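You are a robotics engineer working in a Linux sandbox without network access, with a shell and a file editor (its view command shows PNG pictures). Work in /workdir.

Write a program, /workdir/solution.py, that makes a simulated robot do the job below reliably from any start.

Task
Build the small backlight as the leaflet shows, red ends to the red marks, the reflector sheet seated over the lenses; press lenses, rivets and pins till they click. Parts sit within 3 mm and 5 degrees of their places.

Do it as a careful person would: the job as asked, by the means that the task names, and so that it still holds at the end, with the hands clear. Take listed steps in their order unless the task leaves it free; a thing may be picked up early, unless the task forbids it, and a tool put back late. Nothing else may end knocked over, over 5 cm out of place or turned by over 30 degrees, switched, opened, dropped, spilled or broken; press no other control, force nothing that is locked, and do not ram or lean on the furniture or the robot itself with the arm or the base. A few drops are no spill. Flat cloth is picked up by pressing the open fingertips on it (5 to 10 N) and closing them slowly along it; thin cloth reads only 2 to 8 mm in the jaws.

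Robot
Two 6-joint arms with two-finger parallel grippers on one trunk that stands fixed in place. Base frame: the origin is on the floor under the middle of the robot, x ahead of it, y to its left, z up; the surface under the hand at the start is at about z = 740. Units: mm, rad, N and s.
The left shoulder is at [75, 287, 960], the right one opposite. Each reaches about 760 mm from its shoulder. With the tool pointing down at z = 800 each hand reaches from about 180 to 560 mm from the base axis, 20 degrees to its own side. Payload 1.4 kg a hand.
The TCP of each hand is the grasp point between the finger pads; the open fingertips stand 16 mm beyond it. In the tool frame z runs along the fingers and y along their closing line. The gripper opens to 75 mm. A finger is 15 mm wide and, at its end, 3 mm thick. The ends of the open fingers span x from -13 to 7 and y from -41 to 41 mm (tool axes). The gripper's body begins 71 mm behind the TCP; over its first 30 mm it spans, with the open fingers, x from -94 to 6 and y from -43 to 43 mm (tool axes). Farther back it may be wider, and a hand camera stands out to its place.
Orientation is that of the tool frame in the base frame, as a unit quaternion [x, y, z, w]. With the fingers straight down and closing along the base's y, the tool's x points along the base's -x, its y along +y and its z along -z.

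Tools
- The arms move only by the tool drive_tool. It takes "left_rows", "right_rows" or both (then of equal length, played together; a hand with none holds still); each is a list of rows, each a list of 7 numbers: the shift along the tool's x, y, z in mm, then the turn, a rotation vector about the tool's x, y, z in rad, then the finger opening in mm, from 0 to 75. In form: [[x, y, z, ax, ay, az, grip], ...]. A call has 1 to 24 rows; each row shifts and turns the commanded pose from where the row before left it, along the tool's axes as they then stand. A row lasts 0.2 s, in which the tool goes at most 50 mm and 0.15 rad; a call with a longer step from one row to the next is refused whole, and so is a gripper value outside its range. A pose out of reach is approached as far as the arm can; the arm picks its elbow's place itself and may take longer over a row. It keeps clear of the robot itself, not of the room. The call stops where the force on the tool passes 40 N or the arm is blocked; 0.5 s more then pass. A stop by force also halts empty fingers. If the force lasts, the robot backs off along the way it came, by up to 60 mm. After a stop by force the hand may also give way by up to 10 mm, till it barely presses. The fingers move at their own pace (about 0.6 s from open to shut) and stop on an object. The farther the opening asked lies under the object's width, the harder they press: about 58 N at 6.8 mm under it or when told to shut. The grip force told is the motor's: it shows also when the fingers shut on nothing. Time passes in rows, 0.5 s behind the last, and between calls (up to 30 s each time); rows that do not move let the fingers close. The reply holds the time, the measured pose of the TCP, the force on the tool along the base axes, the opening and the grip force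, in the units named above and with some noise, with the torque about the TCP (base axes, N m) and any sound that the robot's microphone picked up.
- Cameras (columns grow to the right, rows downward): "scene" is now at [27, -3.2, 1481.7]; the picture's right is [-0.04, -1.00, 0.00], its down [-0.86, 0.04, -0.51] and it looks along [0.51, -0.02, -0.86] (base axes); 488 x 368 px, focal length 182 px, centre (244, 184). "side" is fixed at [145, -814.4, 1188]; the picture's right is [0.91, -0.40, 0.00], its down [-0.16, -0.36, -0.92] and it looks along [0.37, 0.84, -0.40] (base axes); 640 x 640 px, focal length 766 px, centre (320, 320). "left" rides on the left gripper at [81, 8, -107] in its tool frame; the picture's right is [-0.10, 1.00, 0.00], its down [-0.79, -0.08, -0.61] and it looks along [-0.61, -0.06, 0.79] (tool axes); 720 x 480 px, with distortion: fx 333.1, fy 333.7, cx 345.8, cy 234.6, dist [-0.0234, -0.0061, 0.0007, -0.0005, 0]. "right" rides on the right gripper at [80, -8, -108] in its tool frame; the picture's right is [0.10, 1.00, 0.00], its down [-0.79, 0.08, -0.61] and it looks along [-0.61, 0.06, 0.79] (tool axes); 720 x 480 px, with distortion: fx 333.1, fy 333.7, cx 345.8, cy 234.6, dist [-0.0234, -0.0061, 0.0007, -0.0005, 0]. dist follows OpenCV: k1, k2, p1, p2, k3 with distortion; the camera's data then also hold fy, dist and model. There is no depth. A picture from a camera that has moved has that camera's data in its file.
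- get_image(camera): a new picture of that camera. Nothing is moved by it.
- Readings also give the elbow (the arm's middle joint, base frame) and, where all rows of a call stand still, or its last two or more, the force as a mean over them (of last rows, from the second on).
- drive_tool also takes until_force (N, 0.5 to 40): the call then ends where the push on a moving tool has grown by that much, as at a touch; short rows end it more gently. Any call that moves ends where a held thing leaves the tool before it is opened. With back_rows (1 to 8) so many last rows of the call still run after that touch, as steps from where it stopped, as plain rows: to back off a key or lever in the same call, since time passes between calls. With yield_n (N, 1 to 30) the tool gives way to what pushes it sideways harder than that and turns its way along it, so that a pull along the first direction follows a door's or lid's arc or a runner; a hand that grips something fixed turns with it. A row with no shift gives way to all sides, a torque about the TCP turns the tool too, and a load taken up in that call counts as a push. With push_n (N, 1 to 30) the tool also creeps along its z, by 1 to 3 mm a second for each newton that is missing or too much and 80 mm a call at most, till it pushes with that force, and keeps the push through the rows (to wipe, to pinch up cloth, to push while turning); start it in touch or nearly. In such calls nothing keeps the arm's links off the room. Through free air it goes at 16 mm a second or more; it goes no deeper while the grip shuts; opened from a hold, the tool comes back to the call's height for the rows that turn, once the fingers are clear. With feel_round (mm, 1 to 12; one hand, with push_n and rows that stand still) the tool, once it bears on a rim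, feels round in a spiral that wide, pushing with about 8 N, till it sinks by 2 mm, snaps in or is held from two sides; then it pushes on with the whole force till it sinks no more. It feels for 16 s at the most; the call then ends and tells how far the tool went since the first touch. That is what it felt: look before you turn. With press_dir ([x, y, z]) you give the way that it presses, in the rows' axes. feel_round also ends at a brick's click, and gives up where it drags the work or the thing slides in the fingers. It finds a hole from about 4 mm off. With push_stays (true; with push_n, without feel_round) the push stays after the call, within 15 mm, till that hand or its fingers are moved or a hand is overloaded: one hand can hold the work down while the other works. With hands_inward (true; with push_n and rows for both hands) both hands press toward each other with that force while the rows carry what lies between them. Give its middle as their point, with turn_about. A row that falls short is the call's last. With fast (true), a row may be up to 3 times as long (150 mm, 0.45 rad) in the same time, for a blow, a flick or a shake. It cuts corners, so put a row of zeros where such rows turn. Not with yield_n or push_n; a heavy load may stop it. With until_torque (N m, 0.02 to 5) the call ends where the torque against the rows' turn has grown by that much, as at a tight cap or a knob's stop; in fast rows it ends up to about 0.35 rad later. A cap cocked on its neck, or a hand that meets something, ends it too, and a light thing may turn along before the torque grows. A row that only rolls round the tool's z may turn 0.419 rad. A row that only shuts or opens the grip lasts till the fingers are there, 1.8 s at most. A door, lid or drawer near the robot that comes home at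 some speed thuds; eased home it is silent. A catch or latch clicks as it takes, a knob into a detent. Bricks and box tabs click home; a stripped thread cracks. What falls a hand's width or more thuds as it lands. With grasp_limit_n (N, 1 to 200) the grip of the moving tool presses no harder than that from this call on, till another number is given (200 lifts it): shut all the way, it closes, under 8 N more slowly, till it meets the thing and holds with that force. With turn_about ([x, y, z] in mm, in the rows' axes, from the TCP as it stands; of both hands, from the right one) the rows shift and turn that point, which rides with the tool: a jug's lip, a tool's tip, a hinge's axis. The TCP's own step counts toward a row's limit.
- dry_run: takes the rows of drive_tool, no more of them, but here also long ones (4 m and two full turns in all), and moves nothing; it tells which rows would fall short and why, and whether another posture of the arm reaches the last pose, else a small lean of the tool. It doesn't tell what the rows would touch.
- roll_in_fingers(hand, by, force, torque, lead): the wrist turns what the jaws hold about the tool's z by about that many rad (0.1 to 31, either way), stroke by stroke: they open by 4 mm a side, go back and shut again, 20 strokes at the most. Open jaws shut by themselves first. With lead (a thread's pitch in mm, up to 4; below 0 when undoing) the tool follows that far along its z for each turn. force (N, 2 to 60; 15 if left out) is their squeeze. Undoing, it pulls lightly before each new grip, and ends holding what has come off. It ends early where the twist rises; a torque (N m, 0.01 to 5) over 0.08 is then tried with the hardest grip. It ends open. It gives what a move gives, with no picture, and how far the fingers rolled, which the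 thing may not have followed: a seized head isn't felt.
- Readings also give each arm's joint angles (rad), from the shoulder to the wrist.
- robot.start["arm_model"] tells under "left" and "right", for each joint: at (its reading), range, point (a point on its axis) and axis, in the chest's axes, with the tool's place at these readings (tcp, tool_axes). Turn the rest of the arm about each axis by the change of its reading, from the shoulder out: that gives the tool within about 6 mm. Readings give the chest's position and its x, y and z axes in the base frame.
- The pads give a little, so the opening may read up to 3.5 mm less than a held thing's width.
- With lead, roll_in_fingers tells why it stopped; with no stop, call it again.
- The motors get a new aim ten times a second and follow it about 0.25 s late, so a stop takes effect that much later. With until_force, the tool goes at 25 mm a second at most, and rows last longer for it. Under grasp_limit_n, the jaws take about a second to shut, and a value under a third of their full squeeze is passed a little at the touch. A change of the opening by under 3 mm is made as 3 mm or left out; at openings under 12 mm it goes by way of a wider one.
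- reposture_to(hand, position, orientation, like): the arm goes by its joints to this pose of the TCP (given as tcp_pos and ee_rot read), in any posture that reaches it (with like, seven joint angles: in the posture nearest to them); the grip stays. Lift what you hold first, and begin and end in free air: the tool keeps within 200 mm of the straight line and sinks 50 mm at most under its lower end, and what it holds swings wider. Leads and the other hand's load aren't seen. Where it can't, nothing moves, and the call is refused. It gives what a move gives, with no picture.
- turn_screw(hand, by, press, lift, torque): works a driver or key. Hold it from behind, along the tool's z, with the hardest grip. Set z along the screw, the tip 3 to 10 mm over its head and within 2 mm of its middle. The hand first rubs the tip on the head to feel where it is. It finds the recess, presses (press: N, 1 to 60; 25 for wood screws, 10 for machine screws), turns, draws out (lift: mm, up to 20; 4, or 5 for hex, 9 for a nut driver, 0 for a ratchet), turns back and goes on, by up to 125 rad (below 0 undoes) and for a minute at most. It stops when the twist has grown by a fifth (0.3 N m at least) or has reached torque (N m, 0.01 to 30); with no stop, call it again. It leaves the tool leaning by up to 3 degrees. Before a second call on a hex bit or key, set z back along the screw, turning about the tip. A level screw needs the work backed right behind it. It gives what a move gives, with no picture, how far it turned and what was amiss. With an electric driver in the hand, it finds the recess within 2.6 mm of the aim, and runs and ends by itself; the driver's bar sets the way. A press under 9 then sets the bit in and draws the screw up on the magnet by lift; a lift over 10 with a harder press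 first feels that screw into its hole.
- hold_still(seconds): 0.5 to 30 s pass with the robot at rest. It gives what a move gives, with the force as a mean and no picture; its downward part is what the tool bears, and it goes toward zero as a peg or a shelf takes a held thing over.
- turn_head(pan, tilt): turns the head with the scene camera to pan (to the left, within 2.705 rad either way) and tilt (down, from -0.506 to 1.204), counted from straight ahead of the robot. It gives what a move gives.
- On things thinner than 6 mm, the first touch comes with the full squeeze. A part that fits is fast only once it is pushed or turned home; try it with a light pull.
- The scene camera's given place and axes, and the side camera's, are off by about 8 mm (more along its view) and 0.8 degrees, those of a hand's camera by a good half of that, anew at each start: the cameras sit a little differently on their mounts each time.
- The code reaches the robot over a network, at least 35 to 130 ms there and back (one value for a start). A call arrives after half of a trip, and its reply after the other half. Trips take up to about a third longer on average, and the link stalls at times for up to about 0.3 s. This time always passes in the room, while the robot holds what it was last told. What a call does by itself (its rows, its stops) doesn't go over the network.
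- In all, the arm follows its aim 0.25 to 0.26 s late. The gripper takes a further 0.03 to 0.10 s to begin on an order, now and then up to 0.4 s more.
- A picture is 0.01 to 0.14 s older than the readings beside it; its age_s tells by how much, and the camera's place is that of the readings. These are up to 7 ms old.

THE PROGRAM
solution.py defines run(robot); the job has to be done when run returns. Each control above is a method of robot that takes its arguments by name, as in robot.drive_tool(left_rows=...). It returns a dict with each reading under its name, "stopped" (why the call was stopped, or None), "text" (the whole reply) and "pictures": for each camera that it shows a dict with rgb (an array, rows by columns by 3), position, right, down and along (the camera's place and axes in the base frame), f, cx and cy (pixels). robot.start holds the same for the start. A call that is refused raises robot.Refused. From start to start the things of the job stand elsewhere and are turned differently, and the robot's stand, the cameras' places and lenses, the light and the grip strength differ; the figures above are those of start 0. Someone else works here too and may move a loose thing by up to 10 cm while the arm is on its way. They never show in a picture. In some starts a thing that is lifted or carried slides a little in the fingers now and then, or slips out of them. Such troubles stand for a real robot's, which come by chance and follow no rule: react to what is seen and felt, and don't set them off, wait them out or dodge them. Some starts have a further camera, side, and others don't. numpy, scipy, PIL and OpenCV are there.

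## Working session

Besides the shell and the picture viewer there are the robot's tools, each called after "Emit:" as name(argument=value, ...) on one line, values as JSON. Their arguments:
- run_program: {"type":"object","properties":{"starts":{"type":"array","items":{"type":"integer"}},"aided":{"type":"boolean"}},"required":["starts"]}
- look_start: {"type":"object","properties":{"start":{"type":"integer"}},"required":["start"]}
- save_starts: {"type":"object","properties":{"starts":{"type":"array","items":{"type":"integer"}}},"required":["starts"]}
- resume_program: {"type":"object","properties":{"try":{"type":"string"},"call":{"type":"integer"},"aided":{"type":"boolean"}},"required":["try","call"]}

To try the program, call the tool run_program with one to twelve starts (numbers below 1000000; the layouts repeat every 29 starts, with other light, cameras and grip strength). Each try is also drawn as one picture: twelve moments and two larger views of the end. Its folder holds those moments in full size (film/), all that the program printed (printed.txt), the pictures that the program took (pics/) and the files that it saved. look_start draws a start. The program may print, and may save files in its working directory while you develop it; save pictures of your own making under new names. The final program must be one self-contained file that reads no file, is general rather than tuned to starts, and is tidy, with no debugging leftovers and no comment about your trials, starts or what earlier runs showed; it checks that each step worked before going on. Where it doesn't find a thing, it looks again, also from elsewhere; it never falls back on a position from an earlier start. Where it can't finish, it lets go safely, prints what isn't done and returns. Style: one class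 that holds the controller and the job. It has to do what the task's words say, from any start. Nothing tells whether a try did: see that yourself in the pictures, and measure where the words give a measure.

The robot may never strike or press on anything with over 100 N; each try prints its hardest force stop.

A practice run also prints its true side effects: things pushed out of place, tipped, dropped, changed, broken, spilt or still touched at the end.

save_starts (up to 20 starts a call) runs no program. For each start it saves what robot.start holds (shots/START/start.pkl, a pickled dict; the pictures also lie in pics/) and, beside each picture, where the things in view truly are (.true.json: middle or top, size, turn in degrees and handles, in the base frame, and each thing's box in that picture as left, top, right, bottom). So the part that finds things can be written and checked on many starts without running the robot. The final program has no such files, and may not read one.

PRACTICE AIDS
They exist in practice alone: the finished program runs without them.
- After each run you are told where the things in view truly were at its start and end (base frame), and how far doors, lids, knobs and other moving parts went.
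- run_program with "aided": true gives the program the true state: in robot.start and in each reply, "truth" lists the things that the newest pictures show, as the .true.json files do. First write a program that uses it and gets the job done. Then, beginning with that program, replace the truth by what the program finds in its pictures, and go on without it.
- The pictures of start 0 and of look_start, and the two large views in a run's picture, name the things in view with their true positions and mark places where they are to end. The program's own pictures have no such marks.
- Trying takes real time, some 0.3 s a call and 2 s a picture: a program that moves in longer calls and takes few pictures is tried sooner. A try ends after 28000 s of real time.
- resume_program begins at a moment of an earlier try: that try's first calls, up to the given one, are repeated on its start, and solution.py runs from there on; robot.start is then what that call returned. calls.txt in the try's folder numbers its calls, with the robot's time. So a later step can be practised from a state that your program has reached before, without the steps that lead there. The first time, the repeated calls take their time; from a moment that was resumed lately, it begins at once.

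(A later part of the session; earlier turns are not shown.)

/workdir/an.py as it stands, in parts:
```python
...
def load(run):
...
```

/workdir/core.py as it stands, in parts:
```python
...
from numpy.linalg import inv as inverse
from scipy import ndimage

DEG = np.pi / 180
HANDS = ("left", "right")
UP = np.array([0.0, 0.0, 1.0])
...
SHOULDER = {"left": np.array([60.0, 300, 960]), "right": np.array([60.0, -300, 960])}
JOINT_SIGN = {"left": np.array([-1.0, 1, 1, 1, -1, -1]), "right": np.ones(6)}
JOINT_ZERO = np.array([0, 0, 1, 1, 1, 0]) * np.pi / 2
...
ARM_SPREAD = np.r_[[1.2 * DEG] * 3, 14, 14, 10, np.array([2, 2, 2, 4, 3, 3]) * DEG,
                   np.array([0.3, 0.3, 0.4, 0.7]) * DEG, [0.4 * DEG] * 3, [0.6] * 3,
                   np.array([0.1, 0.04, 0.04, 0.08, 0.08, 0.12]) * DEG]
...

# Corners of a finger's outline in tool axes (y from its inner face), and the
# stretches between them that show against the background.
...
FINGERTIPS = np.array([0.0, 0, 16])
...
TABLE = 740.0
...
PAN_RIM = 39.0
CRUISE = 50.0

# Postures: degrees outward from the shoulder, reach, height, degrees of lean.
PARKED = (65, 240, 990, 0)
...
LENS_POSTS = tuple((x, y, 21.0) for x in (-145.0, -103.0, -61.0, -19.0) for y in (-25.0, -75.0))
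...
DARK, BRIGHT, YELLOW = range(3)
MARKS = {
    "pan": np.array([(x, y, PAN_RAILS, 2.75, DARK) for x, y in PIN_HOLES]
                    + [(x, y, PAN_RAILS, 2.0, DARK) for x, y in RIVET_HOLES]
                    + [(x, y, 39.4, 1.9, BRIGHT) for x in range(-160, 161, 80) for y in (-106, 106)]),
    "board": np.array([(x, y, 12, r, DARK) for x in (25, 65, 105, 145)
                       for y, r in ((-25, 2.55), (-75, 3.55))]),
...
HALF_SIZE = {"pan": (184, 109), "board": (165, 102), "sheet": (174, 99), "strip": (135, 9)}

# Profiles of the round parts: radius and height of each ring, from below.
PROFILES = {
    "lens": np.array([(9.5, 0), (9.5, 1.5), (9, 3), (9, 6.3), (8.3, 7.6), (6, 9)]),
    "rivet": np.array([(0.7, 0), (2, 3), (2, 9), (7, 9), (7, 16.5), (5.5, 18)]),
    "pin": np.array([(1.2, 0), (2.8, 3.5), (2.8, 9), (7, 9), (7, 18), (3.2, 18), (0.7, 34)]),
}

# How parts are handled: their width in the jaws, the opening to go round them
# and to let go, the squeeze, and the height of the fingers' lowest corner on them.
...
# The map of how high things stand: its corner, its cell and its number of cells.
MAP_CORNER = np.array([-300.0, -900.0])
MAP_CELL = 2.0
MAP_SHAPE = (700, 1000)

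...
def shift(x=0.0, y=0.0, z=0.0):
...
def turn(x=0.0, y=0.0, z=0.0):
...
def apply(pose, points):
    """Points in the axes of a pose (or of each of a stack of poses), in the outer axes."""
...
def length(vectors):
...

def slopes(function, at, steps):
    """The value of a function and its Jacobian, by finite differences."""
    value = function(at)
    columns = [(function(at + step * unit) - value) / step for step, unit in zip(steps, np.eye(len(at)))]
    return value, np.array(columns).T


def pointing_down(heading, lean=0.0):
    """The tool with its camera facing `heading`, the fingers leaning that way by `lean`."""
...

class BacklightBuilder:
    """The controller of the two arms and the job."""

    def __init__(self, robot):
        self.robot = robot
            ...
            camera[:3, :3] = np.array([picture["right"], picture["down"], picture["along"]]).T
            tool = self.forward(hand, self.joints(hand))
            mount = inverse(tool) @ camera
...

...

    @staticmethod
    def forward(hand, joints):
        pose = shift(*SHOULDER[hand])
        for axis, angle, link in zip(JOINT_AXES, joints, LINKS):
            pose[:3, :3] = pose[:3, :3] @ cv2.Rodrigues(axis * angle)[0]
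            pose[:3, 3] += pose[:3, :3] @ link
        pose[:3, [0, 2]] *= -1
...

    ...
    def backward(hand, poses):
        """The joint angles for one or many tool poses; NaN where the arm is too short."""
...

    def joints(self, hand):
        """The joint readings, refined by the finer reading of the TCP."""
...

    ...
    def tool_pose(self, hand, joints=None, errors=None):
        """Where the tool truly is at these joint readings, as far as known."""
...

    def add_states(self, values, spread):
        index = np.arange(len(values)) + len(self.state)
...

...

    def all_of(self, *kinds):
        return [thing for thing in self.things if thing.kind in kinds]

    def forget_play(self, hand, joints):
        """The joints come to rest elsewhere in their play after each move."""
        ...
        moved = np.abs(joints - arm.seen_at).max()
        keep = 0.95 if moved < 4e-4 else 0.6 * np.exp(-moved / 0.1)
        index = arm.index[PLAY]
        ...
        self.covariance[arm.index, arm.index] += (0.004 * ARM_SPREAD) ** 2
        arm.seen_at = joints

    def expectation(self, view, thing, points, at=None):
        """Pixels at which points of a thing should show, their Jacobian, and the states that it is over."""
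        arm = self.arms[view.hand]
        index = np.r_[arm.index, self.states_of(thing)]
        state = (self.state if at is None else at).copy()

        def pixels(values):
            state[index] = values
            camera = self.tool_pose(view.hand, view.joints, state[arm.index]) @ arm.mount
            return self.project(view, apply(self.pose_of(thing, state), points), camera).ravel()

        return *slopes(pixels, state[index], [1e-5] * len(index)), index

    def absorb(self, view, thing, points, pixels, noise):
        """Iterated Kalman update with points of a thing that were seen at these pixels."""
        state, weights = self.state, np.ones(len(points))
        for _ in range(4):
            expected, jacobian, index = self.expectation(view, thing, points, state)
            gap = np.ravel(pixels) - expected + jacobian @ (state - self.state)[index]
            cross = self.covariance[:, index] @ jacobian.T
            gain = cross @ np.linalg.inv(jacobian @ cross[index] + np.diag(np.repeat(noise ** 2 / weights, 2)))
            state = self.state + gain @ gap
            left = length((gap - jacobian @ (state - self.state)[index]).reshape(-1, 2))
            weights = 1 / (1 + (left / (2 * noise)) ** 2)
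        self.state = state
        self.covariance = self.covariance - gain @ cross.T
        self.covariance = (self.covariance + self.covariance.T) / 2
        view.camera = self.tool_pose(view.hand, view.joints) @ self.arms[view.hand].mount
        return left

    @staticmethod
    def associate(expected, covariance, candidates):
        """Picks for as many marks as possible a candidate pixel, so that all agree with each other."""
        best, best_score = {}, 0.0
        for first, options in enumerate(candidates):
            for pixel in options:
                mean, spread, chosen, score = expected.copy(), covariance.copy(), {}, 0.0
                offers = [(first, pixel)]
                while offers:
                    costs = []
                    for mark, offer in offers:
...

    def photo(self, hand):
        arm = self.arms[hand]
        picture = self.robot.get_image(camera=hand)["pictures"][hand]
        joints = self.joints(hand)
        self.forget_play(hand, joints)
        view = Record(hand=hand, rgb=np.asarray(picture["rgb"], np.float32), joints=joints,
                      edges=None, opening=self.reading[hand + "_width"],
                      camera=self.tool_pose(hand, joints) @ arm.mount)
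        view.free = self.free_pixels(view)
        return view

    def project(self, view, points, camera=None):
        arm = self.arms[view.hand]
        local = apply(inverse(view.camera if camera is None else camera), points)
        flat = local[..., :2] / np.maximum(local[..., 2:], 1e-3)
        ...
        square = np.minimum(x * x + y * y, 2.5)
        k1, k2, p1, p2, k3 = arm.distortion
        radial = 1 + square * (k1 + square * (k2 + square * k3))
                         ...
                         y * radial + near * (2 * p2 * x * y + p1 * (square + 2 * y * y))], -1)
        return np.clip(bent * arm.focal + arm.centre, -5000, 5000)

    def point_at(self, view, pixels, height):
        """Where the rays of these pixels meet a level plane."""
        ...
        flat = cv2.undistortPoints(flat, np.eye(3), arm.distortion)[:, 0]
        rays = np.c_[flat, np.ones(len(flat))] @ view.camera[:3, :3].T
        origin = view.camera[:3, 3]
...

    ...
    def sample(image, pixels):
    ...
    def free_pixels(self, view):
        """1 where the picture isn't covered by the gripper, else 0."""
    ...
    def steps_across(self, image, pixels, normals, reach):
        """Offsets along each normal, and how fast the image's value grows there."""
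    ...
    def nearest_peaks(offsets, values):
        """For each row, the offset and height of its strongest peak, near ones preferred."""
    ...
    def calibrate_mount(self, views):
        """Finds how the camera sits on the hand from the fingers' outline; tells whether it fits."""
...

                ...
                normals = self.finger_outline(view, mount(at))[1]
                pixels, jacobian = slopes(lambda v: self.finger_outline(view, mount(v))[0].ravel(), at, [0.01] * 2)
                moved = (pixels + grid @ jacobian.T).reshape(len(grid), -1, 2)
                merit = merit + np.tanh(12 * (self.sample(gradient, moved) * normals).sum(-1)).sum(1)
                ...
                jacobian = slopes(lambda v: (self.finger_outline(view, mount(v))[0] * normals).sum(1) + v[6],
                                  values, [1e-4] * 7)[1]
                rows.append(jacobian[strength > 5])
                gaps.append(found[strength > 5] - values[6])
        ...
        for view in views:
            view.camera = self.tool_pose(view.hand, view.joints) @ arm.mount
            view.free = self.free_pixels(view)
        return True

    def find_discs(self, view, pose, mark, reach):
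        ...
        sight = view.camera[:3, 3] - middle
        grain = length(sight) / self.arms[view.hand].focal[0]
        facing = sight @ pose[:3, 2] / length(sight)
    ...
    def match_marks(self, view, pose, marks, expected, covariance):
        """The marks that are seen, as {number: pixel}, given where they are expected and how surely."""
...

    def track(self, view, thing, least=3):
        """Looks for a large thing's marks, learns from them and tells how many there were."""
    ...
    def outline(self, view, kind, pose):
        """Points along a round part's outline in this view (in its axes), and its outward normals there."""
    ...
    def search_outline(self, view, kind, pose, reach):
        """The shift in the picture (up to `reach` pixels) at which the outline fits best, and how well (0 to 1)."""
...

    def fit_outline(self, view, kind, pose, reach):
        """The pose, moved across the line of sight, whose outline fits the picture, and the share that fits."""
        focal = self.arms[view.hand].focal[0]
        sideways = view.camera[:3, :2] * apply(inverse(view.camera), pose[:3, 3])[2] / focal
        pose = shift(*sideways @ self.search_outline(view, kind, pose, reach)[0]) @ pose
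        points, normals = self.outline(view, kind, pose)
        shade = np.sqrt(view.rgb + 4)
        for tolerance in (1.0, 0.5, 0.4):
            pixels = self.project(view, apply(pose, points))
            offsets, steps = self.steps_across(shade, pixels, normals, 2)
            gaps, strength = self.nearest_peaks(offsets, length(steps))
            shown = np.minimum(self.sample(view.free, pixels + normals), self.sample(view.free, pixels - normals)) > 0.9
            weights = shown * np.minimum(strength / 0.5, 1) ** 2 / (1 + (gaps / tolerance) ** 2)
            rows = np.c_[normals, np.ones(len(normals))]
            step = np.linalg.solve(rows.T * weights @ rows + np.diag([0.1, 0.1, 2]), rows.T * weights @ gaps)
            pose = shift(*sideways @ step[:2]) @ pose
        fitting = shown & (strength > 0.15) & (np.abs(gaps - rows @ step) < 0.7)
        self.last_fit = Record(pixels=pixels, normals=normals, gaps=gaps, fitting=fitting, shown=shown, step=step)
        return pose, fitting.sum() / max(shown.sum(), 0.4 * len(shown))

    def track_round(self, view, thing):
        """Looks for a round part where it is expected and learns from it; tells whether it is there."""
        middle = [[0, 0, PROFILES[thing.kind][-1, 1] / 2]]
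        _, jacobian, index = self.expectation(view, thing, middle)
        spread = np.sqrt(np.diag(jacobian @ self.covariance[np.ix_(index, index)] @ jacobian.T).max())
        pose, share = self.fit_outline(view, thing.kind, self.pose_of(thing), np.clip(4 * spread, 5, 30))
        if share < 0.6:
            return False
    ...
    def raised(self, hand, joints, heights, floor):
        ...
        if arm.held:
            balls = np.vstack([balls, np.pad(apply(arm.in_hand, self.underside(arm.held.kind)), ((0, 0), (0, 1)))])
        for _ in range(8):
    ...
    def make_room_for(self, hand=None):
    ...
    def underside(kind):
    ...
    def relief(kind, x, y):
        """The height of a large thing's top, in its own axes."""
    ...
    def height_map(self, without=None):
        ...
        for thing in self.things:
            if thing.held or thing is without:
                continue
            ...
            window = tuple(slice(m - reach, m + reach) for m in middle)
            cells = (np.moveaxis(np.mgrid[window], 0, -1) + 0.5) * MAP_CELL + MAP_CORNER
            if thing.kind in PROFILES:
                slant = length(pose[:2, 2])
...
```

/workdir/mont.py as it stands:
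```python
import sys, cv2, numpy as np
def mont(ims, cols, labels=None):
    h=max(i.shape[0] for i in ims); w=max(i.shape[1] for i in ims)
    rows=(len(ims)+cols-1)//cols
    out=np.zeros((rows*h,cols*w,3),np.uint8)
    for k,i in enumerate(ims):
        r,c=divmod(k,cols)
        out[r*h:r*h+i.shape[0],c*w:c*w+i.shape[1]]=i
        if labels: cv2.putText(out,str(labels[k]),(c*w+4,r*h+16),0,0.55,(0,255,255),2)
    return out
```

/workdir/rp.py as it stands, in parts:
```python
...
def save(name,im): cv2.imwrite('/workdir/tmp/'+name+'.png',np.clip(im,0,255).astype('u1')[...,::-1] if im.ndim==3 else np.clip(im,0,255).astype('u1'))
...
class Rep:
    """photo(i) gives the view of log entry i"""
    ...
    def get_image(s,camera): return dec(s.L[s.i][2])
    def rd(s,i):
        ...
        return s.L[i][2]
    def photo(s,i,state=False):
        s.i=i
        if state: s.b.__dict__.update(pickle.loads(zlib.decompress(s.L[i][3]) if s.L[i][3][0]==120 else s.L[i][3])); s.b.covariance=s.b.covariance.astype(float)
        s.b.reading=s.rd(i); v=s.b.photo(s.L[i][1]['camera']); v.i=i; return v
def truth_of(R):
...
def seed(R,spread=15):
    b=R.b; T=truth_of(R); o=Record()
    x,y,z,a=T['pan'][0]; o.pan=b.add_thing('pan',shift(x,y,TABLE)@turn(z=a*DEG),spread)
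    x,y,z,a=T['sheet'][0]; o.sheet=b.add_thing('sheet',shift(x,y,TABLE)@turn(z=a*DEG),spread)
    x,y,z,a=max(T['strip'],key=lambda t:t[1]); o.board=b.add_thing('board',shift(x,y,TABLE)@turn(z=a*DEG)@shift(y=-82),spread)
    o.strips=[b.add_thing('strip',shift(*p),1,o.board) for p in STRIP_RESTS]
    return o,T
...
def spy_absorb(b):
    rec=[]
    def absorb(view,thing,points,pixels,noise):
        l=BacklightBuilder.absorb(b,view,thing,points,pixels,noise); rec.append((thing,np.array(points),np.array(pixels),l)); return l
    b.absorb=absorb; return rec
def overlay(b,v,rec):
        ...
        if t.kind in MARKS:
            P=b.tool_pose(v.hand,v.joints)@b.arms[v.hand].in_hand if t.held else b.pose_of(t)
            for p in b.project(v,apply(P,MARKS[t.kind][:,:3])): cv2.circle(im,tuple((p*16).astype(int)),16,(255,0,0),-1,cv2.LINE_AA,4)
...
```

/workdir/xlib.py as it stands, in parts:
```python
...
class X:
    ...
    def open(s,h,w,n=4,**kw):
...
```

View /workdir/tmp/a.png

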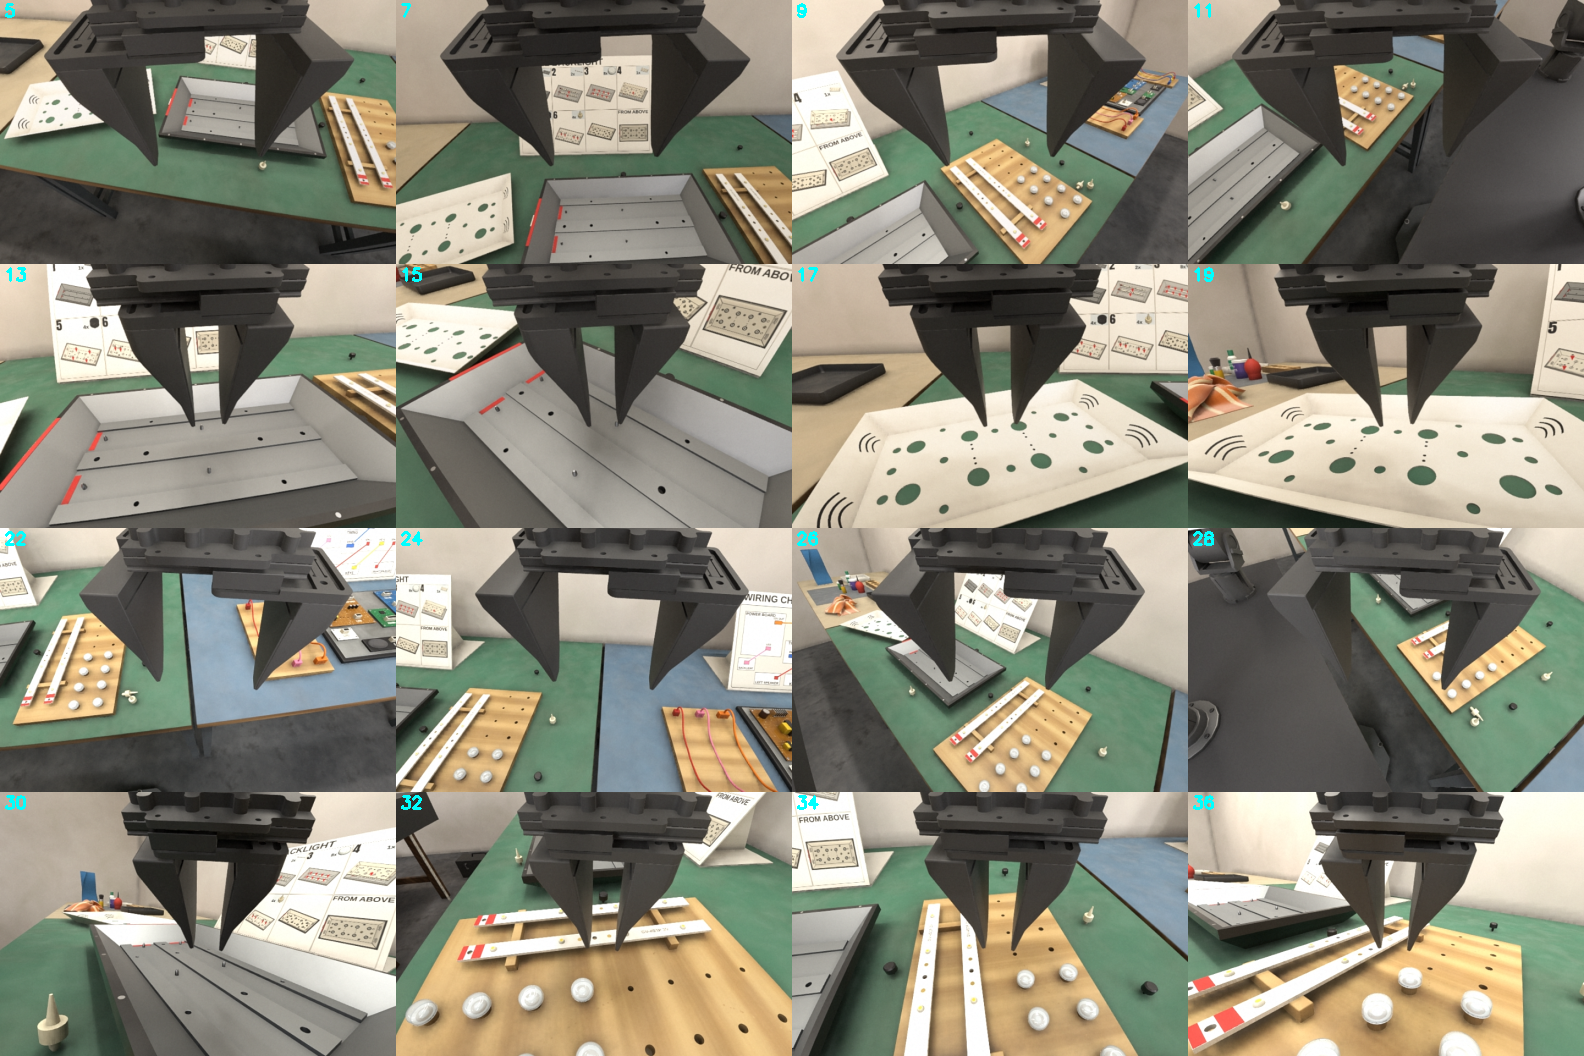

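```bash
cd /workdir
cat > tmp/a.py <<'E'
import sys; sys.path.insert(0,'/workdir')
from rp import *
import json,glob
for k in (2,6,16,22,28):
    print(k,{(tuple(t['centre']),t['yaw'],t['tilt'],tuple(t['foot_top_z'])) for f in glob.glob(f'/workdir/shots/{k}/pics/*.true.json') for t in json.load(open(f))['things'] if 'rivet' in t['name'] and t['centre'][2]!=749})
print({(f.split('/')[3],tuple(t['centre']),t['tilt']) for f in glob.glob(f'/workdir/shots/*/pics/*.true.json') for t in json.load(open(f))['things'] if 'pin' in t['name']})
for k in (2,3,7,15,16):
    R=Rep(f'011_start{k}'); T=truth_of(R); print(k,T.keys(),T.get('pin'))
ims=[]
for k in range(32):
    st=pickle.load(open(f'/workdir/shots/{k}/start.pkl','rb')); row=[]
    for c in ('scene','left','right'):
        im=st['pictures'][c]['rgb'].astype(float); R_,G,B=im.transpose(2,0,1); 
        g=(G>1.25*R_)&(G>1.15*B); w=(R_>1.15*G)&(R_<1.5*G)&(G>1.4*B); wh=(B>np.percentile(B,98))
        row.append(' '.join(str(np.median(im[m],0).astype(int)) if m.sum()>50 else '-' for m in (g,w,wh)))
    if k%2: print(k,' | '.join(row))
E
python3 tmp/a.py
```

```text
2 {((625.0, -414.0, 747.0), 17.0, 90, (737.0, 757.0))}
6 {((481.0, -279.0, 752.0), -92.0, 0, (743.0, 761.0))}
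16 {((607.0, -289.0, 752.0), -116.0, 4, (743.0, 761.0))}
22 {((715.0, -166.0, 747.0), -131.0, 90, (737.0, 757.0))}
28 {((564.0, -249.0, 747.0), -125.0, 90, (738.0, 755.0))}
set()
2 dict_keys(['pan', 'strip', 'sheet', 'lens', 'rivet']) None
3 dict_keys(['pan', 'strip', 'sheet', 'lens', 'rivet']) None
7 dict_keys(['pan', 'strip', 'sheet', 'lens', 'rivet', 'pin']) [(362.0, -199.0, 757.0, 160.0), (386.0, 233.0, 757.0, 21.0)]
15 dict_keys(['pan', 'strip', 'sheet', 'lens', 'rivet']) None
16 dict_keys(['pan', 'strip', 'sheet', 'lens', 'rivet']) None
1 [ 83 113  94] [183 152 105] [255 255 255] | [ 90 120  99] [195 163 114] [255 255 255] | [ 81 107  87] [168 138  95] [232 228 217]
3 [ 86 115  93] [188 151 102] [253 253 247] | [106 144 119] [203 169 118] - | [100 131 104] [216 173 117] [255 249 234]
5 [71 95 76] [159 125  85] [246 238 231] | [71 94 76] [156 125  84] [224 219 208] | [ 91 118  91] [194 149  97] [255 255 254]
7 [ 91 122  96] [197 159 106] [255 255 245] | [ 94 123  97] [188 151 103] [254 250 238] | [118 159 128] [215 168 112] -
9 [ 89 121 102] [197 164 112] - | [ 85 112  89] [176 144  96] [254 252 234] | [70 96 80] [154 127  87] [217 215 208]
11 [ 80 103  75] [180 131  83] [255 234 213] | [ 94 127 103] [185 153 105] [255 255 252] | [ 92 121  99] [195 159 109] [255 255 247]
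13 [ 92 121  94] [193 151 101] [255 253 249] | [ 97 130 102] [191 157 105] [237 243 241] | [108 140 110] [217 171 115] [254 246 236]
15 [ 75 101  82] [171 139  94] [238 240 238] | [109 143 114] [219 179 122] [255 255 255] | [102 131 102] [214 168 111] [255 254 232]
17 [ 83 115  92] [170 142  96] [239 252 254] | [ 85 116  95] [172 145 101] [236 245 245] | [ 86 112  86] [171 134  89] [242 230 215]
19 [ 88 119  93] [194 154 103] [248 252 253] | [ 97 126  99] [203 164 112] [255 255 254] | [ 94 123  96] [202 160 106] [254 254 247]
21 [ 94 124 101] [192 152 105] - | [ 93 129 107] [181 153 107] - | [113 148 122] [231 185 127] -
23 [ 91 120  93] [193 150  98] [252 251 248] | [ 93 125 101] [183 151 103] [254 252 239] | [ 87 115  91] [172 140  94] [250 244 227]
25 [ 88 115  91] [187 150 100] [255 255 254] | [103 135 105] [205 165 111] [255 255 255] | [ 83 109  86] [173 139  92] [241 235 219]
27 [ 82 107  87] [177 135  91] [245 235 230] | [ 87 117  95] [174 143 100] [252 252 246] | [ 89 116  93] [183 147 101] [255 249 232]
29 [ 90 116  86] [188 143  92] [237 229 219] | [ 88 114  86] [187 146  94] [246 244 230] | [ 91 119  93] [188 148  98] [225 223 217]
31 [ 77 103  84] [173 141  95] [251 251 246] | [ 80 107  87] [176 145  98] [242 244 237] | [ 83 110  89] [185 151 102] [255 250 233]
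```

```bash
cd /workdir && cp -r src tmp/src_ctx2 && python3 - <<'E'
def sub(p,a,b,n=1):
    s=open(p).read(); assert a in s,(p,a); open(p,'w').write(s.replace(a,b) if n==0 else s.replace(a,b,n))
def cut(p,a,b,new):
    s=open(p).read(); i=s.index(a); j=s.index(b,i) if b else len(s); open(p,'w').write(s[:i]+new+s[j:])
open('ed.py','w').write('''def sub(p,a,b,n=1):
    p=__import__('glob').glob('/workdir/src/'+p+'*')[0]; s=open(p).read(); assert a in s,(p,a); open(p,'w').write(s.replace(a,b) if n==0 else s.replace(a,b,n))
def cut(p,a,b,new):
    p=__import__('glob').glob('/workdir/src/'+p+'*')[0]; s=open(p).read(); i=s.index(a); j=s.index(b,i) if b else len(s); open(p,'w').write(s[:i]+new+s[j:])
''')
from ed import *
# ---- head
cut('00','class BacklightBuilder',None,'''def optics_of(picture):
    """What it takes to project into a picture: the lens, and the camera's pose as given."""
    camera = shift(*picture["position"])
    left, _, right = np.linalg.svd(np.array([picture["right"], picture["down"], picture["along"]]).T)
    camera[:3, :3] = left @ right
    return Record(camera=camera, rgb=np.asarray(picture["rgb"], np.float32), edges=None,
                  focal=np.array([picture["f"], picture.get("fy", picture["f"])]),
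                  centre=np.array([picture["cx"], picture["cy"]]),
                  distortion=np.array(picture.get("dist", np.zeros(5)), float))


class BacklightBuilder:
    """The controller of the two arms and the job."""

    def __init__(self, robot):
        self.robot = robot
        self.state = np.zeros(0)
        self.covariance = np.zeros((0, 0))
        self.things = []
        self.table = np.zeros(MAP_SHAPE, bool)
        self.fixtures = np.where(MAP_CELLS[..., 0] < STAND_EDGE, STAND_TOP, TABLE).astype(np.float32)
        self.arms = {hand: Record(index=self.add_states(ARM_SPREAD), grip=75.0, held=None, landings=0)
                     for hand in HANDS}
        self.read(robot.start)
        for hand, arm in self.arms.items():
            arm.command, arm.seen_at = self.forward(hand, arm.joints), arm.joints
            arm.mount = inverse(arm.command) @ optics_of(robot.start["pictures"][hand]).camera

    def read(self, reply):
        """Takes in a reply. The joint readings are refined by the finer reading of the TCP."""
        self.reading = reply
        for hand, arm in self.arms.items():
            joints = JOINT_SIGN[hand] * (np.delete(reply[hand + "_joint angles"], 2) - JOINT_ZERO)
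            tcp, jacobian = slopes(lambda q: self.forward(hand, q)[:3, 3], joints)
            gap = np.array(reply[hand + "_tcp_pos"]) - tcp
            arm.joints = joints + jacobian.T @ np.linalg.solve(jacobian @ jacobian.T + 3000 * np.eye(3), gap)
            arm.width = reply[hand + "_width"]
            arm.force = np.array(reply.get(hand + "_mean force", reply[hand + "_wrist_force"]))

''')
sub('00','''def slopes(function, at, steps):''','''def slopes(function, at, step=1e-5):''')
sub('00','for step, unit in zip(steps, np.eye(len(at)))','for unit in np.eye(len(at))')
sub('00','MAP_SHAPE = (700, 1000)','MAP_SHAPE = (500, 850)\nMAP_CELLS = (np.moveaxis(np.indices(MAP_SHAPE), 0, -1) + 0.5) * MAP_CELL + MAP_CORNER')
sub('00','[-300.0, -900.0]','[50.0, -750.0]')
sub('00','CRUISE = 50.0','CRUISE = 50.0\nSTAND_TOP = 900.0\nSTAND_EDGE = 175.0')
sub('00','# Corners of a finger','''# The ways in which a thing's pose may be off: three shifts and three turns.
ON_THE_LEVEL = np.array([1.0, 1, 0, 0, 0, 1])
IN_THE_JAWS = np.array([1.0, 0.3, 1, 0.2, 1, 0.2])
ANY_WAY = np.ones(6)

# Corners of a finger''')
# ---- kin
cut('10','    def joints(self, hand):','    @staticmethod\n    def joint_errors','')
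for p in ('10','30','40'): sub(p,'self.joints(hand)','self.arms[hand].joints',0)
# ---- filter
cut('20','    def add_states','    def all_of','''    def add_states(self, spread):
        index = np.arange(len(spread)) + len(self.state)
        self.state = np.pad(self.state, (0, len(spread)))
        self.covariance = np.pad(self.covariance, (0, len(spread)))
        self.covariance[index, index] = np.square(spread)
        return index

    def add_thing(self, kind, pose, spread, parent=None):
        thing = Record(kind=kind, index=self.add_states(ANY_WAY).tolist(), seat=None, examined=False, failures=0)
        self.put(thing, pose, spread, parent)
        self.things.append(thing)
        return thing

    def forget(self, thing):
        self.things = [other for other in self.things if other is not thing]

    def put(self, thing, pose, spread, parent=None, hand=None):
        """Notes that a thing has about this pose, in the axes of what it rests on or of the hand that holds it.

        Its states are how far it is shifted and turned from there.
        """
        thing.parent, thing.hand, thing.rest = parent, hand, pose
        self.state[thing.index] = 0
        self.covariance[thing.index, :] = self.covariance[:, thing.index] = 0
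        self.loosen(thing, spread)

    def loosen(self, thing, spread):
        """Makes a thing's pose less sure; turns count by how far they take its ends."""
        lever = 150 if thing.kind in MARKS else 20
        self.covariance[thing.index, thing.index] += np.r_[spread[:3], np.minimum(spread[3:] / lever, 0.15)] ** 2

    def local_pose(self, thing, state=None):
        offsets = (self.state if state is None else state)[thing.index]
        pivot = FINGERTIPS if thing.hand else thing.rest[:3, 3]
        return shift(*pivot + offsets[:3]) @ turn(*offsets[3:]) @ shift(*-pivot) @ thing.rest

    def pose_of(self, thing, state=None):
        if thing is None:
            return np.eye(4)
        under = self.tool_pose(thing.hand) if thing.hand else self.pose_of(thing.parent, state)
        return under @ self.local_pose(thing, state)

    def chain(self, thing):
        """A thing and all that it rests on."""
        return [] if thing is None else [thing, *self.chain(thing.parent)]

''')
cut('20','    def expectation','    @staticmethod\n    def associate','''    def expectation(self, view, thing, points, at=None):
        """Pixels at which points of a thing should show, their Jacobian, and the states that it is over."""
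        arm = self.arms[view.hand]
        index = np.concatenate([link.index for link in self.chain(thing) + [arm] * (not thing.hand)])
        state = (self.state if at is None else at).copy()

        def pixels(values):
            state[index] = values
            if thing.hand:
                in_tool = self.local_pose(thing, state)
            else:
                in_tool = inverse(self.tool_pose(view.hand, view.joints, state[arm.index])) @ self.pose_of(thing, state)
            return self.project(view, apply(in_tool, points), arm.mount).ravel()

        return *slopes(pixels, state[index]), index

    def forecast(self, view, thing, points):
        """Pixels at which points of a thing should show, and their covariance."""
        expected, jacobian, index = self.expectation(view, thing, points)
        return expected, jacobian @ self.covariance[np.ix_(index, index)] @ jacobian.T

    def absorb(self, view, thing, points, pixels, noise, normals=None):
        """Iterated Kalman update with points of a thing that were seen at these pixels.

        Points of an outline count only along its normals.
        """
        axes = np.tile(np.eye(2), (len(points), 1, 1)) if normals is None else normals[:, None]
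        shared = 0 if normals is None else 0.5 ** 2
        state, weights, measure = self.state, np.ones(len(points)), block_diag(*axes)
        for _ in range(3):
            expected, jacobian, index = self.expectation(view, thing, points, state)
            jacobian = measure @ jacobian
            gap = measure @ (np.ravel(pixels) - expected) + jacobian @ (state - self.state)[index]
            cross = self.covariance[:, index] @ jacobian.T
            scatter = np.diag(np.repeat(noise ** 2 / weights, axes.shape[1])) + shared
            gain = cross @ inverse(jacobian @ cross[index] + scatter)
            state = self.state + gain @ gap
            left = length((gap - jacobian @ (state - self.state)[index]).reshape(len(points), -1))
            weights = 1 / (1 + (left / (2 * noise)) ** 2)
        self.state = state
        self.covariance = self.covariance - gain @ cross.T
        self.covariance = (self.covariance + self.covariance.T) / 2
        self.place_camera(view)
        return left

    def place_camera(self, view):
        view.camera = self.tool_pose(view.hand, view.joints) @ self.arms[view.hand].mount

''')
sub('00','from scipy import ndimage','from scipy import ndimage\nfrom scipy.linalg import block_diag')
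cut('20','    def forget_play','        keep = 0.95','''    def turn_to(self, view):
        """Readies the filter for a picture: the joints come to rest elsewhere in their play after each move."""
        arm = self.arms[view.hand]
        moved = np.abs(view.joints - arm.seen_at).max()
''')
sub('20','        arm.seen_at = joints','        arm.seen_at = view.joints\n        self.place_camera(view)')
# ---- vision
cut('30','    def photo','        local = apply(inverse','''    def photo(self, hand):
        view = optics_of(self.robot.get_image(camera=hand)["pictures"][hand])
        view.hand, view.joints, view.opening = hand, self.arms[hand].joints, self.arms[hand].width
        view.free = self.free_pixels(view)
        self.turn_to(view)
        return view

    @staticmethod
    def project(view, points, camera=None):
''')
sub('30','k1, k2, p1, p2, k3 = arm.distortion','k1, k2, p1, p2, k3 = view.distortion')
sub('30','bent * arm.focal + arm.centre','bent * view.focal + view.centre')
cut('30','    def point_at','        rays = np.c_','''    @staticmethod
    def point_at(view, pixels, height):
        """Where the rays of these pixels meet a level plane."""
        flat = ((np.asarray(pixels, float) - view.centre) / view.focal).reshape(-1, 1, 2)
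        flat = cv2.undistortPoints(flat, np.eye(3), view.distortion)[:, 0]
''')
sub('30','self.arms[view.hand].focal','view.focal',0); sub('35','self.arms[view.hand].focal','view.focal',0)
sub('30','''.ravel(), at, [0.01] * 2)
                moved = (pixels + grid @ jacobian.T)''','''.ravel(), at)
                moved = (pixels + grid @ jacobian[:, :2].T)''')
sub('30','''+ v[6],
                                  values, [1e-4] * 7)[1]''','''+ v[6], values)[1]''')
sub('30','''            view.camera = self.tool_pose(view.hand, view.joints) @ arm.mount
            view.free''','''            view.free''')
cut('30','    def track(self',None,'''    def track_marks(self, view, thing, least):
        """Looks for a large thing's marks and learns from them; tells whether enough were there."""
        marks = self.open_marks(thing)
        if len(marks) < least:
            return False
        seen = self.match_marks(view, self.pose_of(thing), marks, *self.forecast(view, thing, marks[:, :3]))
        if len(seen) < least:
            return False
        marks = marks[list(seen)]
        self.absorb(view, thing, marks[:, :3], list(seen.values()), np.where(marks[:, 4] == DARK, 0.25, 0.5))
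        return True

    def open_marks(self, thing):
        marks = MARKS[thing.kind]
        if thing.kind == "strip" and thing.seat is not None:
            marks = marks[marks[:, 4] == YELLOW]
        for part in self.all_of(*PROFILES):
            if part.parent is thing:
                marks = marks[length(marks[:, :2] - part.rest[:2, 3]) > 8]
        return marks

''')
cut('35','    def fit_outline',None,'''    def fit_outline(self, view, kind, pose, reach):
        """The points of an outline that lie on edges near its expected place, and their share of it."""
        points, normals = self.outline(view, kind, pose)
        pixels = self.project(view, apply(pose, points)) + self.search_outline(view, kind, pose, reach)[0]
        shade = np.sqrt(view.rgb + 4)
        for tolerance in (1.0, 0.5):
            offsets, steps = self.steps_across(shade, pixels, normals, 2)
            gaps, strength = self.nearest_peaks(offsets, length(steps))
            found = pixels + gaps[:, None] * normals
            shown = np.minimum(self.sample(view.free, pixels + normals), self.sample(view.free, pixels - normals)) > 0.9
            weights = shown * np.minimum(strength / 0.5, 1) ** 2 / (1 + (gaps / tolerance) ** 2)
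            rows = np.c_[normals, np.ones(len(normals))]
            step = np.linalg.solve(rows.T * weights @ rows + np.diag([0.1, 0.1, 2]), rows.T * weights @ gaps)
            pixels = pixels + step[:2]
        fitting = shown & (strength > 0.15) & (np.abs(gaps - rows @ step) < 0.8)
        return Record(points=points[fitting], pixels=found[fitting], normals=normals[fitting],
                      share=fitting.sum() / max(shown.sum(), 0.4 * len(shown)))

    def track_outline(self, view, thing):
        """Looks for a round part where it is expected and learns from it; tells whether it is there."""
        spread = np.sqrt(np.diag(self.forecast(view, thing, [MIDDLE[thing.kind] * UP])[1]).max())
        fit = self.fit_outline(view, thing.kind, self.pose_of(thing), np.clip(4 * spread, 5, 30))
        if fit.share > 0.6:
            self.absorb(view, thing, fit.points, fit.pixels, 0.2 * np.sqrt(len(fit.points)), fit.normals)
        return fit.share > 0.6

''')
sub('00','# How parts are handled','MIDDLE = {"lens": 4.5, "rivet": 13.5, "pin": 13.5}\n\n# How parts are handled')
sub('45','thing.held or','thing.hand or')
sub('45','''            cells = (np.moveaxis(np.mgrid[window], 0, -1) + 0.5) * MAP_CELL + MAP_CORNER
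''','''            cells = MAP_CELLS[window]
''')
cut('45','    @staticmethod\n    def underside','    @staticmethod\n    def relief','''    def body(self, kind):
        """Points on the surface of a thing, in its own axes."""
        if kind in PROFILES:
            return np.array([(r * np.cos(a), r * np.sin(a), z) for r, z in PROFILES[kind] for a in np.arange(8) * 45 * DEG])
        grid = np.array(list(itertools.product(np.linspace(-1, 1, 13), np.linspace(-1, 1, 7)))) * HALF_SIZE[kind]
        top = self.relief(kind, *grid.T)
        return np.vstack([np.c_[grid, top], np.c_[grid, top - top.min()]])

''')
sub('40','apply(arm.in_hand, self.underside(arm.held.kind))','apply(self.local_pose(arm.held), self.body(arm.held.kind))')
E
cat > src/50_find.py <<'E'
    # --------------------------------------------------------------- finding

    def top_view(self, view, image, height):
        """An image of a view drawn on the map, as if all in it lay at this height."""
        return self.sample(image, self.project(view, np.dstack([MAP_CELLS, np.full(MAP_SHAPE, height)])))

    @staticmethod
    def materials(view):
        """For each material, an image that is 1 where the picture has its colour."""
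        red, green, blue = np.moveaxis(np.log(cv2.GaussianBlur(view.rgb, (0, 0), 0.7) + 10), -1, 0)
        table = (green - red > 0.1) & (green - blue > 0.08)
        light = green - np.median(green[table] if table.any() else green)
        plain = (np.abs(red - blue - 0.04) < 0.22) & ~table
        found = {"table": table, "white": plain & (light > 0.45), "grey": plain & (light <= 0.45),
                 "wood": (red - green > 0.05) & (green - blue > 0.22), "red": red - green > 0.45}
        return {name: mask.astype(np.float32) for name, mask in found.items()}

    def overview(self):
        """The head's picture of the table, with both arms out of the way."""
        self.make_room_for(None)
        view = optics_of(self.robot.get_image(camera="scene")["pictures"]["scene"])
        green = ndimage.binary_opening(self.top_view(view, self.materials(view)["table"], TABLE) > 0.5, iterations=8)
        hull = cv2.convexHull(np.argwhere(green)[:, ::-1].astype(np.int32))
        self.table = cv2.fillConvexPoly(np.zeros(MAP_SHAPE, np.uint8), hull, 1) > 0
        return view

    def locate(self, view, kind):
        """Rough poses that a large thing may have in the overview, the likeliest first."""
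        material, height = LOOKS[kind]
        materials = self.materials(view)
        fill, red = (self.top_view(view, materials[name], TABLE + height) for name in (material, "red"))
        if kind == "board":
            fill += 0.6 * self.top_view(view, materials["white"], TABLE + height)
        fill = cv2.resize(np.maximum(fill, red), None, fx=0.5, fy=0.5, interpolation=cv2.INTER_AREA)
        offsets = np.moveaxis(np.mgrid[-58:59, -58:59], 0, -1) * 2 * MAP_CELL
        headings, merits = np.arange(0, 180, 2) * DEG, []
        for heading in headings:
            outside = (np.abs(offsets @ turn(z=heading)[:2, :2]) - HALF_SIZE[kind]).max(-1)
            inner, ring = outside < 0, (outside >= 0) & (outside < 16)
            merits.append(cv2.filter2D(fill, -1, inner / inner.sum() - ring / ring.sum()) * self.table[::2, ::2])
        merits, poses = np.array(merits), []
        while merits.max() > 0.35 and len(poses) < 3:
            k, row, column = np.unravel_index(merits.argmax(), merits.shape)
            pose = shift(*MAP_CELLS[2 * row, 2 * column], TABLE) @ turn(z=headings[k])
            local = (MAP_CELLS - pose[:2, 3]) @ pose[:2, :2]
            near = np.all(np.abs(local) < np.add(HALF_SIZE[kind], 12), -1)
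            self.last_merit = merits.max()
            poses.append(pose @ turn(z=np.pi * (np.sum(red * near * local[..., 0]) > 0)))
            print(kind,round(float(merits.max()),2),poses[-1][:2,3],round(np.degrees(np.arctan2(poses[-1][1,0],poses[-1][0,0]))),end='; ')
            merits[:, near[::2, ::2]] = 0
        return poses

E
python3 - <<'E'
import sys; sys.path.insert(0,'/workdir')
from ed import *
sub('00','\n# Profiles of the round','LOOKS = {"pan": ("grey", 37), "board": ("wood", 12), "sheet": ("white", 26), "strip": ("white", 15)}\n\n# Profiles of the round')
s=open('/workdir/rp.py').read()
s=s.replace("s.b.reading=s.rd(i);","s.b.read(s.rd(i));").replace("a*DEG),spread)","a*DEG),spread*ON_THE_LEVEL)").replace("shift(y=-82),spread)","shift(y=-82),spread*ON_THE_LEVEL)").replace("shift(*p),1,o.board","shift(*p),ON_THE_LEVEL,o.board")
s=s.replace("def absorb(view,thing,points,pixels,noise):","def absorb(view,thing,points,pixels,*a):").replace("pixels,noise); rec","pixels,*a); rec").replace("b.tool_pose(v.hand,v.joints)@b.arms[v.hand].in_hand if t.held else b.pose_of(t)","b.pose_of(t)")
open('/workdir/rp.py','w').write(s)
E
cat > tmp/a.py <<'E'
import sys,time; sys.path.insert(0,'/workdir')
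from rp import *
ims=[]
for k in (2,3,7,15,16):
    R=Rep(f'011_start{k}'); b=R.b; R.i=3; b.make_room_for=lambda h:0; T=truth_of(R)
    v=b.overview(); t0=time.time()
    for kind in LOOKS: b.locate(v,kind); print('TRUE',T.get(kind))
    print(time.time()-t0); m=b.materials(v)
    im=sum(m[n][...,None]*np.array(c,'f4') for n,c in dict(table=(0,150,0),white=(255,255,255),grey=(90,90,90),wood=(200,150,0),red=(255,0,0)).items())
    im=b.top_view(v,im,750); im[...,2]+=60*b.table
    ims.append(cv2.resize(np.clip(im,0,255).astype('u1')[::-1,::-1],None,fx=.55,fy=.55))
save('a',mont(ims,3))
E
python3 tmp/a.py
```

```text
pan 0.87 [463. 103.] 76; TRUE [(488.0, 88.0, 759.0, 77.0)]
board 0.76 [ 435. -237.] 0; board 0.44 [435. 451.] 0; TRUE None
sheet 0.87 [415. 443.] 0; sheet 0.41 [739. 279.] 22; sheet 0.38 [787.  91.] 90; TRUE [(436.0, 425.0, 753.0, 180.0)]
strip 0.82 [ 447. -209.] 0; strip 0.81 [ 443. -161.] 0; strip 0.55 [763. -61.] 176; TRUE [(466.0, -178.0, 765.0, -1.0), (466.0, -228.0, 765.0, -1.0)]
2.929474353790283
pan 0.89 [515. 111.] -90; pan 0.37 [ 995. -229.] 0; TRUE [(522.0, 128.0, 759.0, -91.0)]
board 0.62 [ 507. -217.] 0; board 0.47 [503. 511.] 128; TRUE None
sheet 0.89 [495. 499.] 128; sheet 0.5 [867. 231.] 16; sheet 0.43 [923.  47.] 88; TRUE [(504.0, 531.0, 753.0, 128.0)]
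strip 0.82 [ 519. -137.] 0; strip 0.78 [ 523. -189.] 0; strip 0.51 [ 991. -113.] 0; TRUE [(505.0, -123.0, 765.0, 0.0), (505.0, -173.0, 765.0, 0.0)]
2.686211585998535
pan 0.82 [539. 271.] 90; pan 0.57 [1023.   -9.] 92; pan 0.49 [1019.  843.] 92; TRUE [(523.0, 289.0, 759.0, -89.0)]
board 0.47 [515. -73.] 0; board 0.41 [543. 687.] 112; TRUE None
sheet 0.79 [527. 691.] 112; sheet 0.42 [855. 443.] 92; sheet 0.36 [963. 555.] 30; TRUE [(506.0, 698.0, 753.0, -67.0)]
strip 0.86 [539. -41.] 0; strip 0.85 [539.  11.] 0; strip 0.47 [911. 171.] 6; TRUE [(505.0, 27.0, 765.0, 0.0), (505.0, -23.0, 765.0, 0.0)]
2.658967971801758
pan 0.91 [471. 119.] -90; TRUE [(484.0, 127.0, 759.0, -90.0)]
board 0.55 [ 435. -201.] 176; board 0.44 [447. 527.] 32; TRUE None
sheet 0.9 [455. 527.] 32; sheet 0.48 [803. 323.] 20; sheet 0.43 [931.  63.] 0; TRUE [(466.0, 533.0, 753.0, 32.0)]
strip 0.84 [ 451. -121.] 176; strip 0.81 [ 463. -173.] 176; strip 0.56 [899. -25.] 0; TRUE [(453.0, -112.0, 765.0, -4.0), (449.0, -162.0, 765.0, -4.0)]
2.7093403339385986
pan 0.82 [475.  95.] -88; TRUE [(473.0, 83.0, 759.0, -89.0)]
board 0.51 [ 439. -245.] 0; board 0.43 [551. 435.] 8; TRUE None
sheet 0.83 [555. 431.] 8; sheet 0.49 [803. 119.] 12; sheet 0.42 [887. -93.] 94; TRUE [(553.0, 408.0, 753.0, 7.0)]
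strip 0.82 [ 451. -217.] 0; strip 0.82 [ 455. -165.] 0; strip 0.55 [ 935. -249.] 172; TRUE [(436.0, -177.0, 765.0, 0.0), (436.0, -227.0, 765.0, 0.0)]
2.642639398574829
```

View /workdir/tmp/a.png

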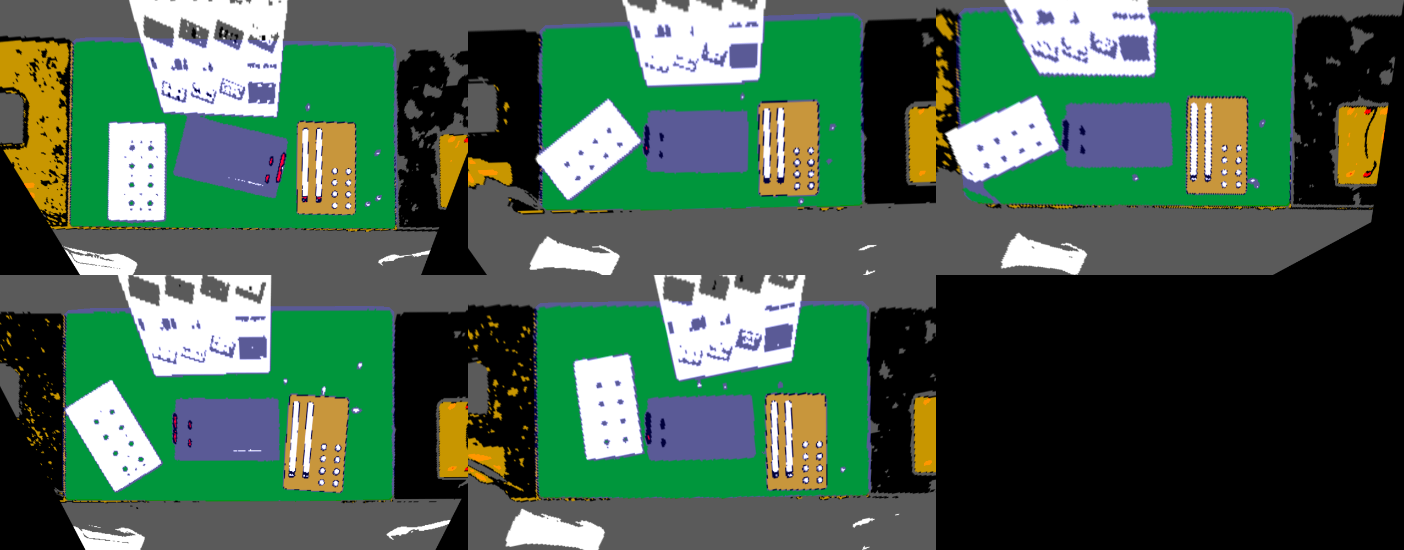

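```bash
cd /workdir && cat > tmp/a.py <<'E'
import sys,time; sys.path.insert(0,'/workdir')
from rp import *
for k in (2,3,7,15,16):
    R=Rep(f'011_start{k}'); b=R.b
    for h in HANDS:
        v=optics_of(R.start['pictures'][h]); v.hand=h; v.opening=75; b.calibrate_mount([v])
    o,T=seed(R,.7); t0=time.time()
    L=[b.add_thing('lens',shift(*p),.2*ON_THE_LEVEL,o.board) for p in LENS_POSTS]
    for i in R.pics:
        v=R.photo(i)
        for t in b.all_of(*MARKS): b.track_marks(v,t,4)
        if i>30:
          for t in L:
            px=b.project(v,apply(b.pose_of(t),b.body('lens')))
            if b.sample(v.free,px).min()>.9 and np.ptp(px[:,0])>16: b.track_outline(v,t)
    print(k,round(time.time()-t0,1))
    for h in HANDS:
        s=np.sign(SHOULDER[h][1]); out=[]
        for p,lean in (((300,300,780),0),((350,120,780),0),((450,250,780),0),((450,0,780),20),((700,250,780),40),((340,200,970),0)):
            p=np.array(p)*[1,s,1]; P=shift(*p)@pointing_down(np.arctan2(*(p-SHOULDER[h])[1::-1]),lean*DEG); out.append((b.tool_pose(h,b.backward(h,P))[:3,3]-p).round().astype(int))
        e=b.state[b.arms[h].index]; print('  ',h,*out,(e[:3]/DEG).round(1),e[3:6].round(),(e[6:16]/DEG).round(1))
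E
python3 tmp/a.py
```

```text
2 3.2
   left [-1 -1  0] [-1 -1  0] [-1 -1  1] [-2 -1  0] [-2 -2  3] [-1 -2  0] [-0.1 -1.3  0. ] [-4.  1. -0.] [-0.1  0.6  0.6 -1.5  0.4  0.9  0.3 -0.1  0.5  0.2]
   right [-1  2  1] [-3 -4 -1] [-2 -2  1] [-2 -8 -3] [-2 -5 -1] [-3  0  0] [-0.3 -1.2 -0.3] [ 2. -4. -2.] [-0.6  0.5  0.4  0.4 -2.9  2.1  0.3  0.   0.7  0.1]
3 3.2
   left [-2  0  1] [ 2 10  1] [-1  2  1] [ 2 11 -4] [-1  1 -9] [0 6 1] [-0.4 -1.2 -0. ] [13. -0. -4.] [-0.1  0.6  0.4  3.2 -1.3 -1.7  0.3 -0.1  0.5  0.9]
   right [-1 -1  1] [0 1 0] [-1  0  1] [-1  1  2] [-2  0  4] [-1  1  1] [ 0.2 -1.2 -0.1] [-7.  0.  0.] [ 0.2  0.8  0.2 -1.7  0.4 -1.   0.3 -0.1  0.4  0.1]
7 3.2
   left [-1 -1  1] [2 7 0] [0 3 1] [ 3 10 -4] [-1  5 -5] [0 3 1] [-0.1 -1.3  0.2] [ 8. -1. -2.] [ 0.4  1.1  0.1  2.   1.1  1.1  0.1 -0.1  0.6  0.6]
   right [-1 -1  1] [ 1 -9  0] [-2 -3  0] [  1 -11  -7] [-2 -1 -9] [ 0 -5  1] [-0.1 -1.3 -0. ] [11. -1. -2.] [ 0.1  1.2  0.1  2.8 -0.  -2.2  0.3 -0.1  0.3  0.5]
15 3.3
   left [-1  0  1] [0 2 0] [-1  0  0] [ 0  2 -1] [-2  0  1] [-1  0  0] [-0.1 -1.2  0. ] [-1. -0. -0.] [-0.   0.6  0.7 -0.8 -0.   0.9  0.3 -0.1  0.4  0.3]
   right [-1 -1  2] [  0 -16  -1] [-2 -5  1] [  1 -19 -10] [ -2  -5 -16] [-1 -8  1] [-0.3 -1.2 -0.1] [20. -5. -3.] [-0.1  1.4 -0.2  5.1 -0.7  3.9  0.1 -0.   0.7  0. ]
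16 3.1
   left [0 2 0] [ 1  1 -1] [0 1 0] [0 1 0] [-2  0  2] [0 0 1] [-0.1 -1.3 -0. ] [-5. -0. -1.] [-0.2  1.   0.1 -1.  -0.8  0.7  0.3 -0.1  0.4  0.7]
   right [-1 -1  1] [2 0 1] [0 0 1] [1 0 0] [-3  2  1] [1 0 1] [ 0.1 -0.9  0.1] [-3.  4.  1.] [ 0.5  0.8  0.  -0.5  2.3 -1.6  0.2 -0.   0.7  0.2]
```

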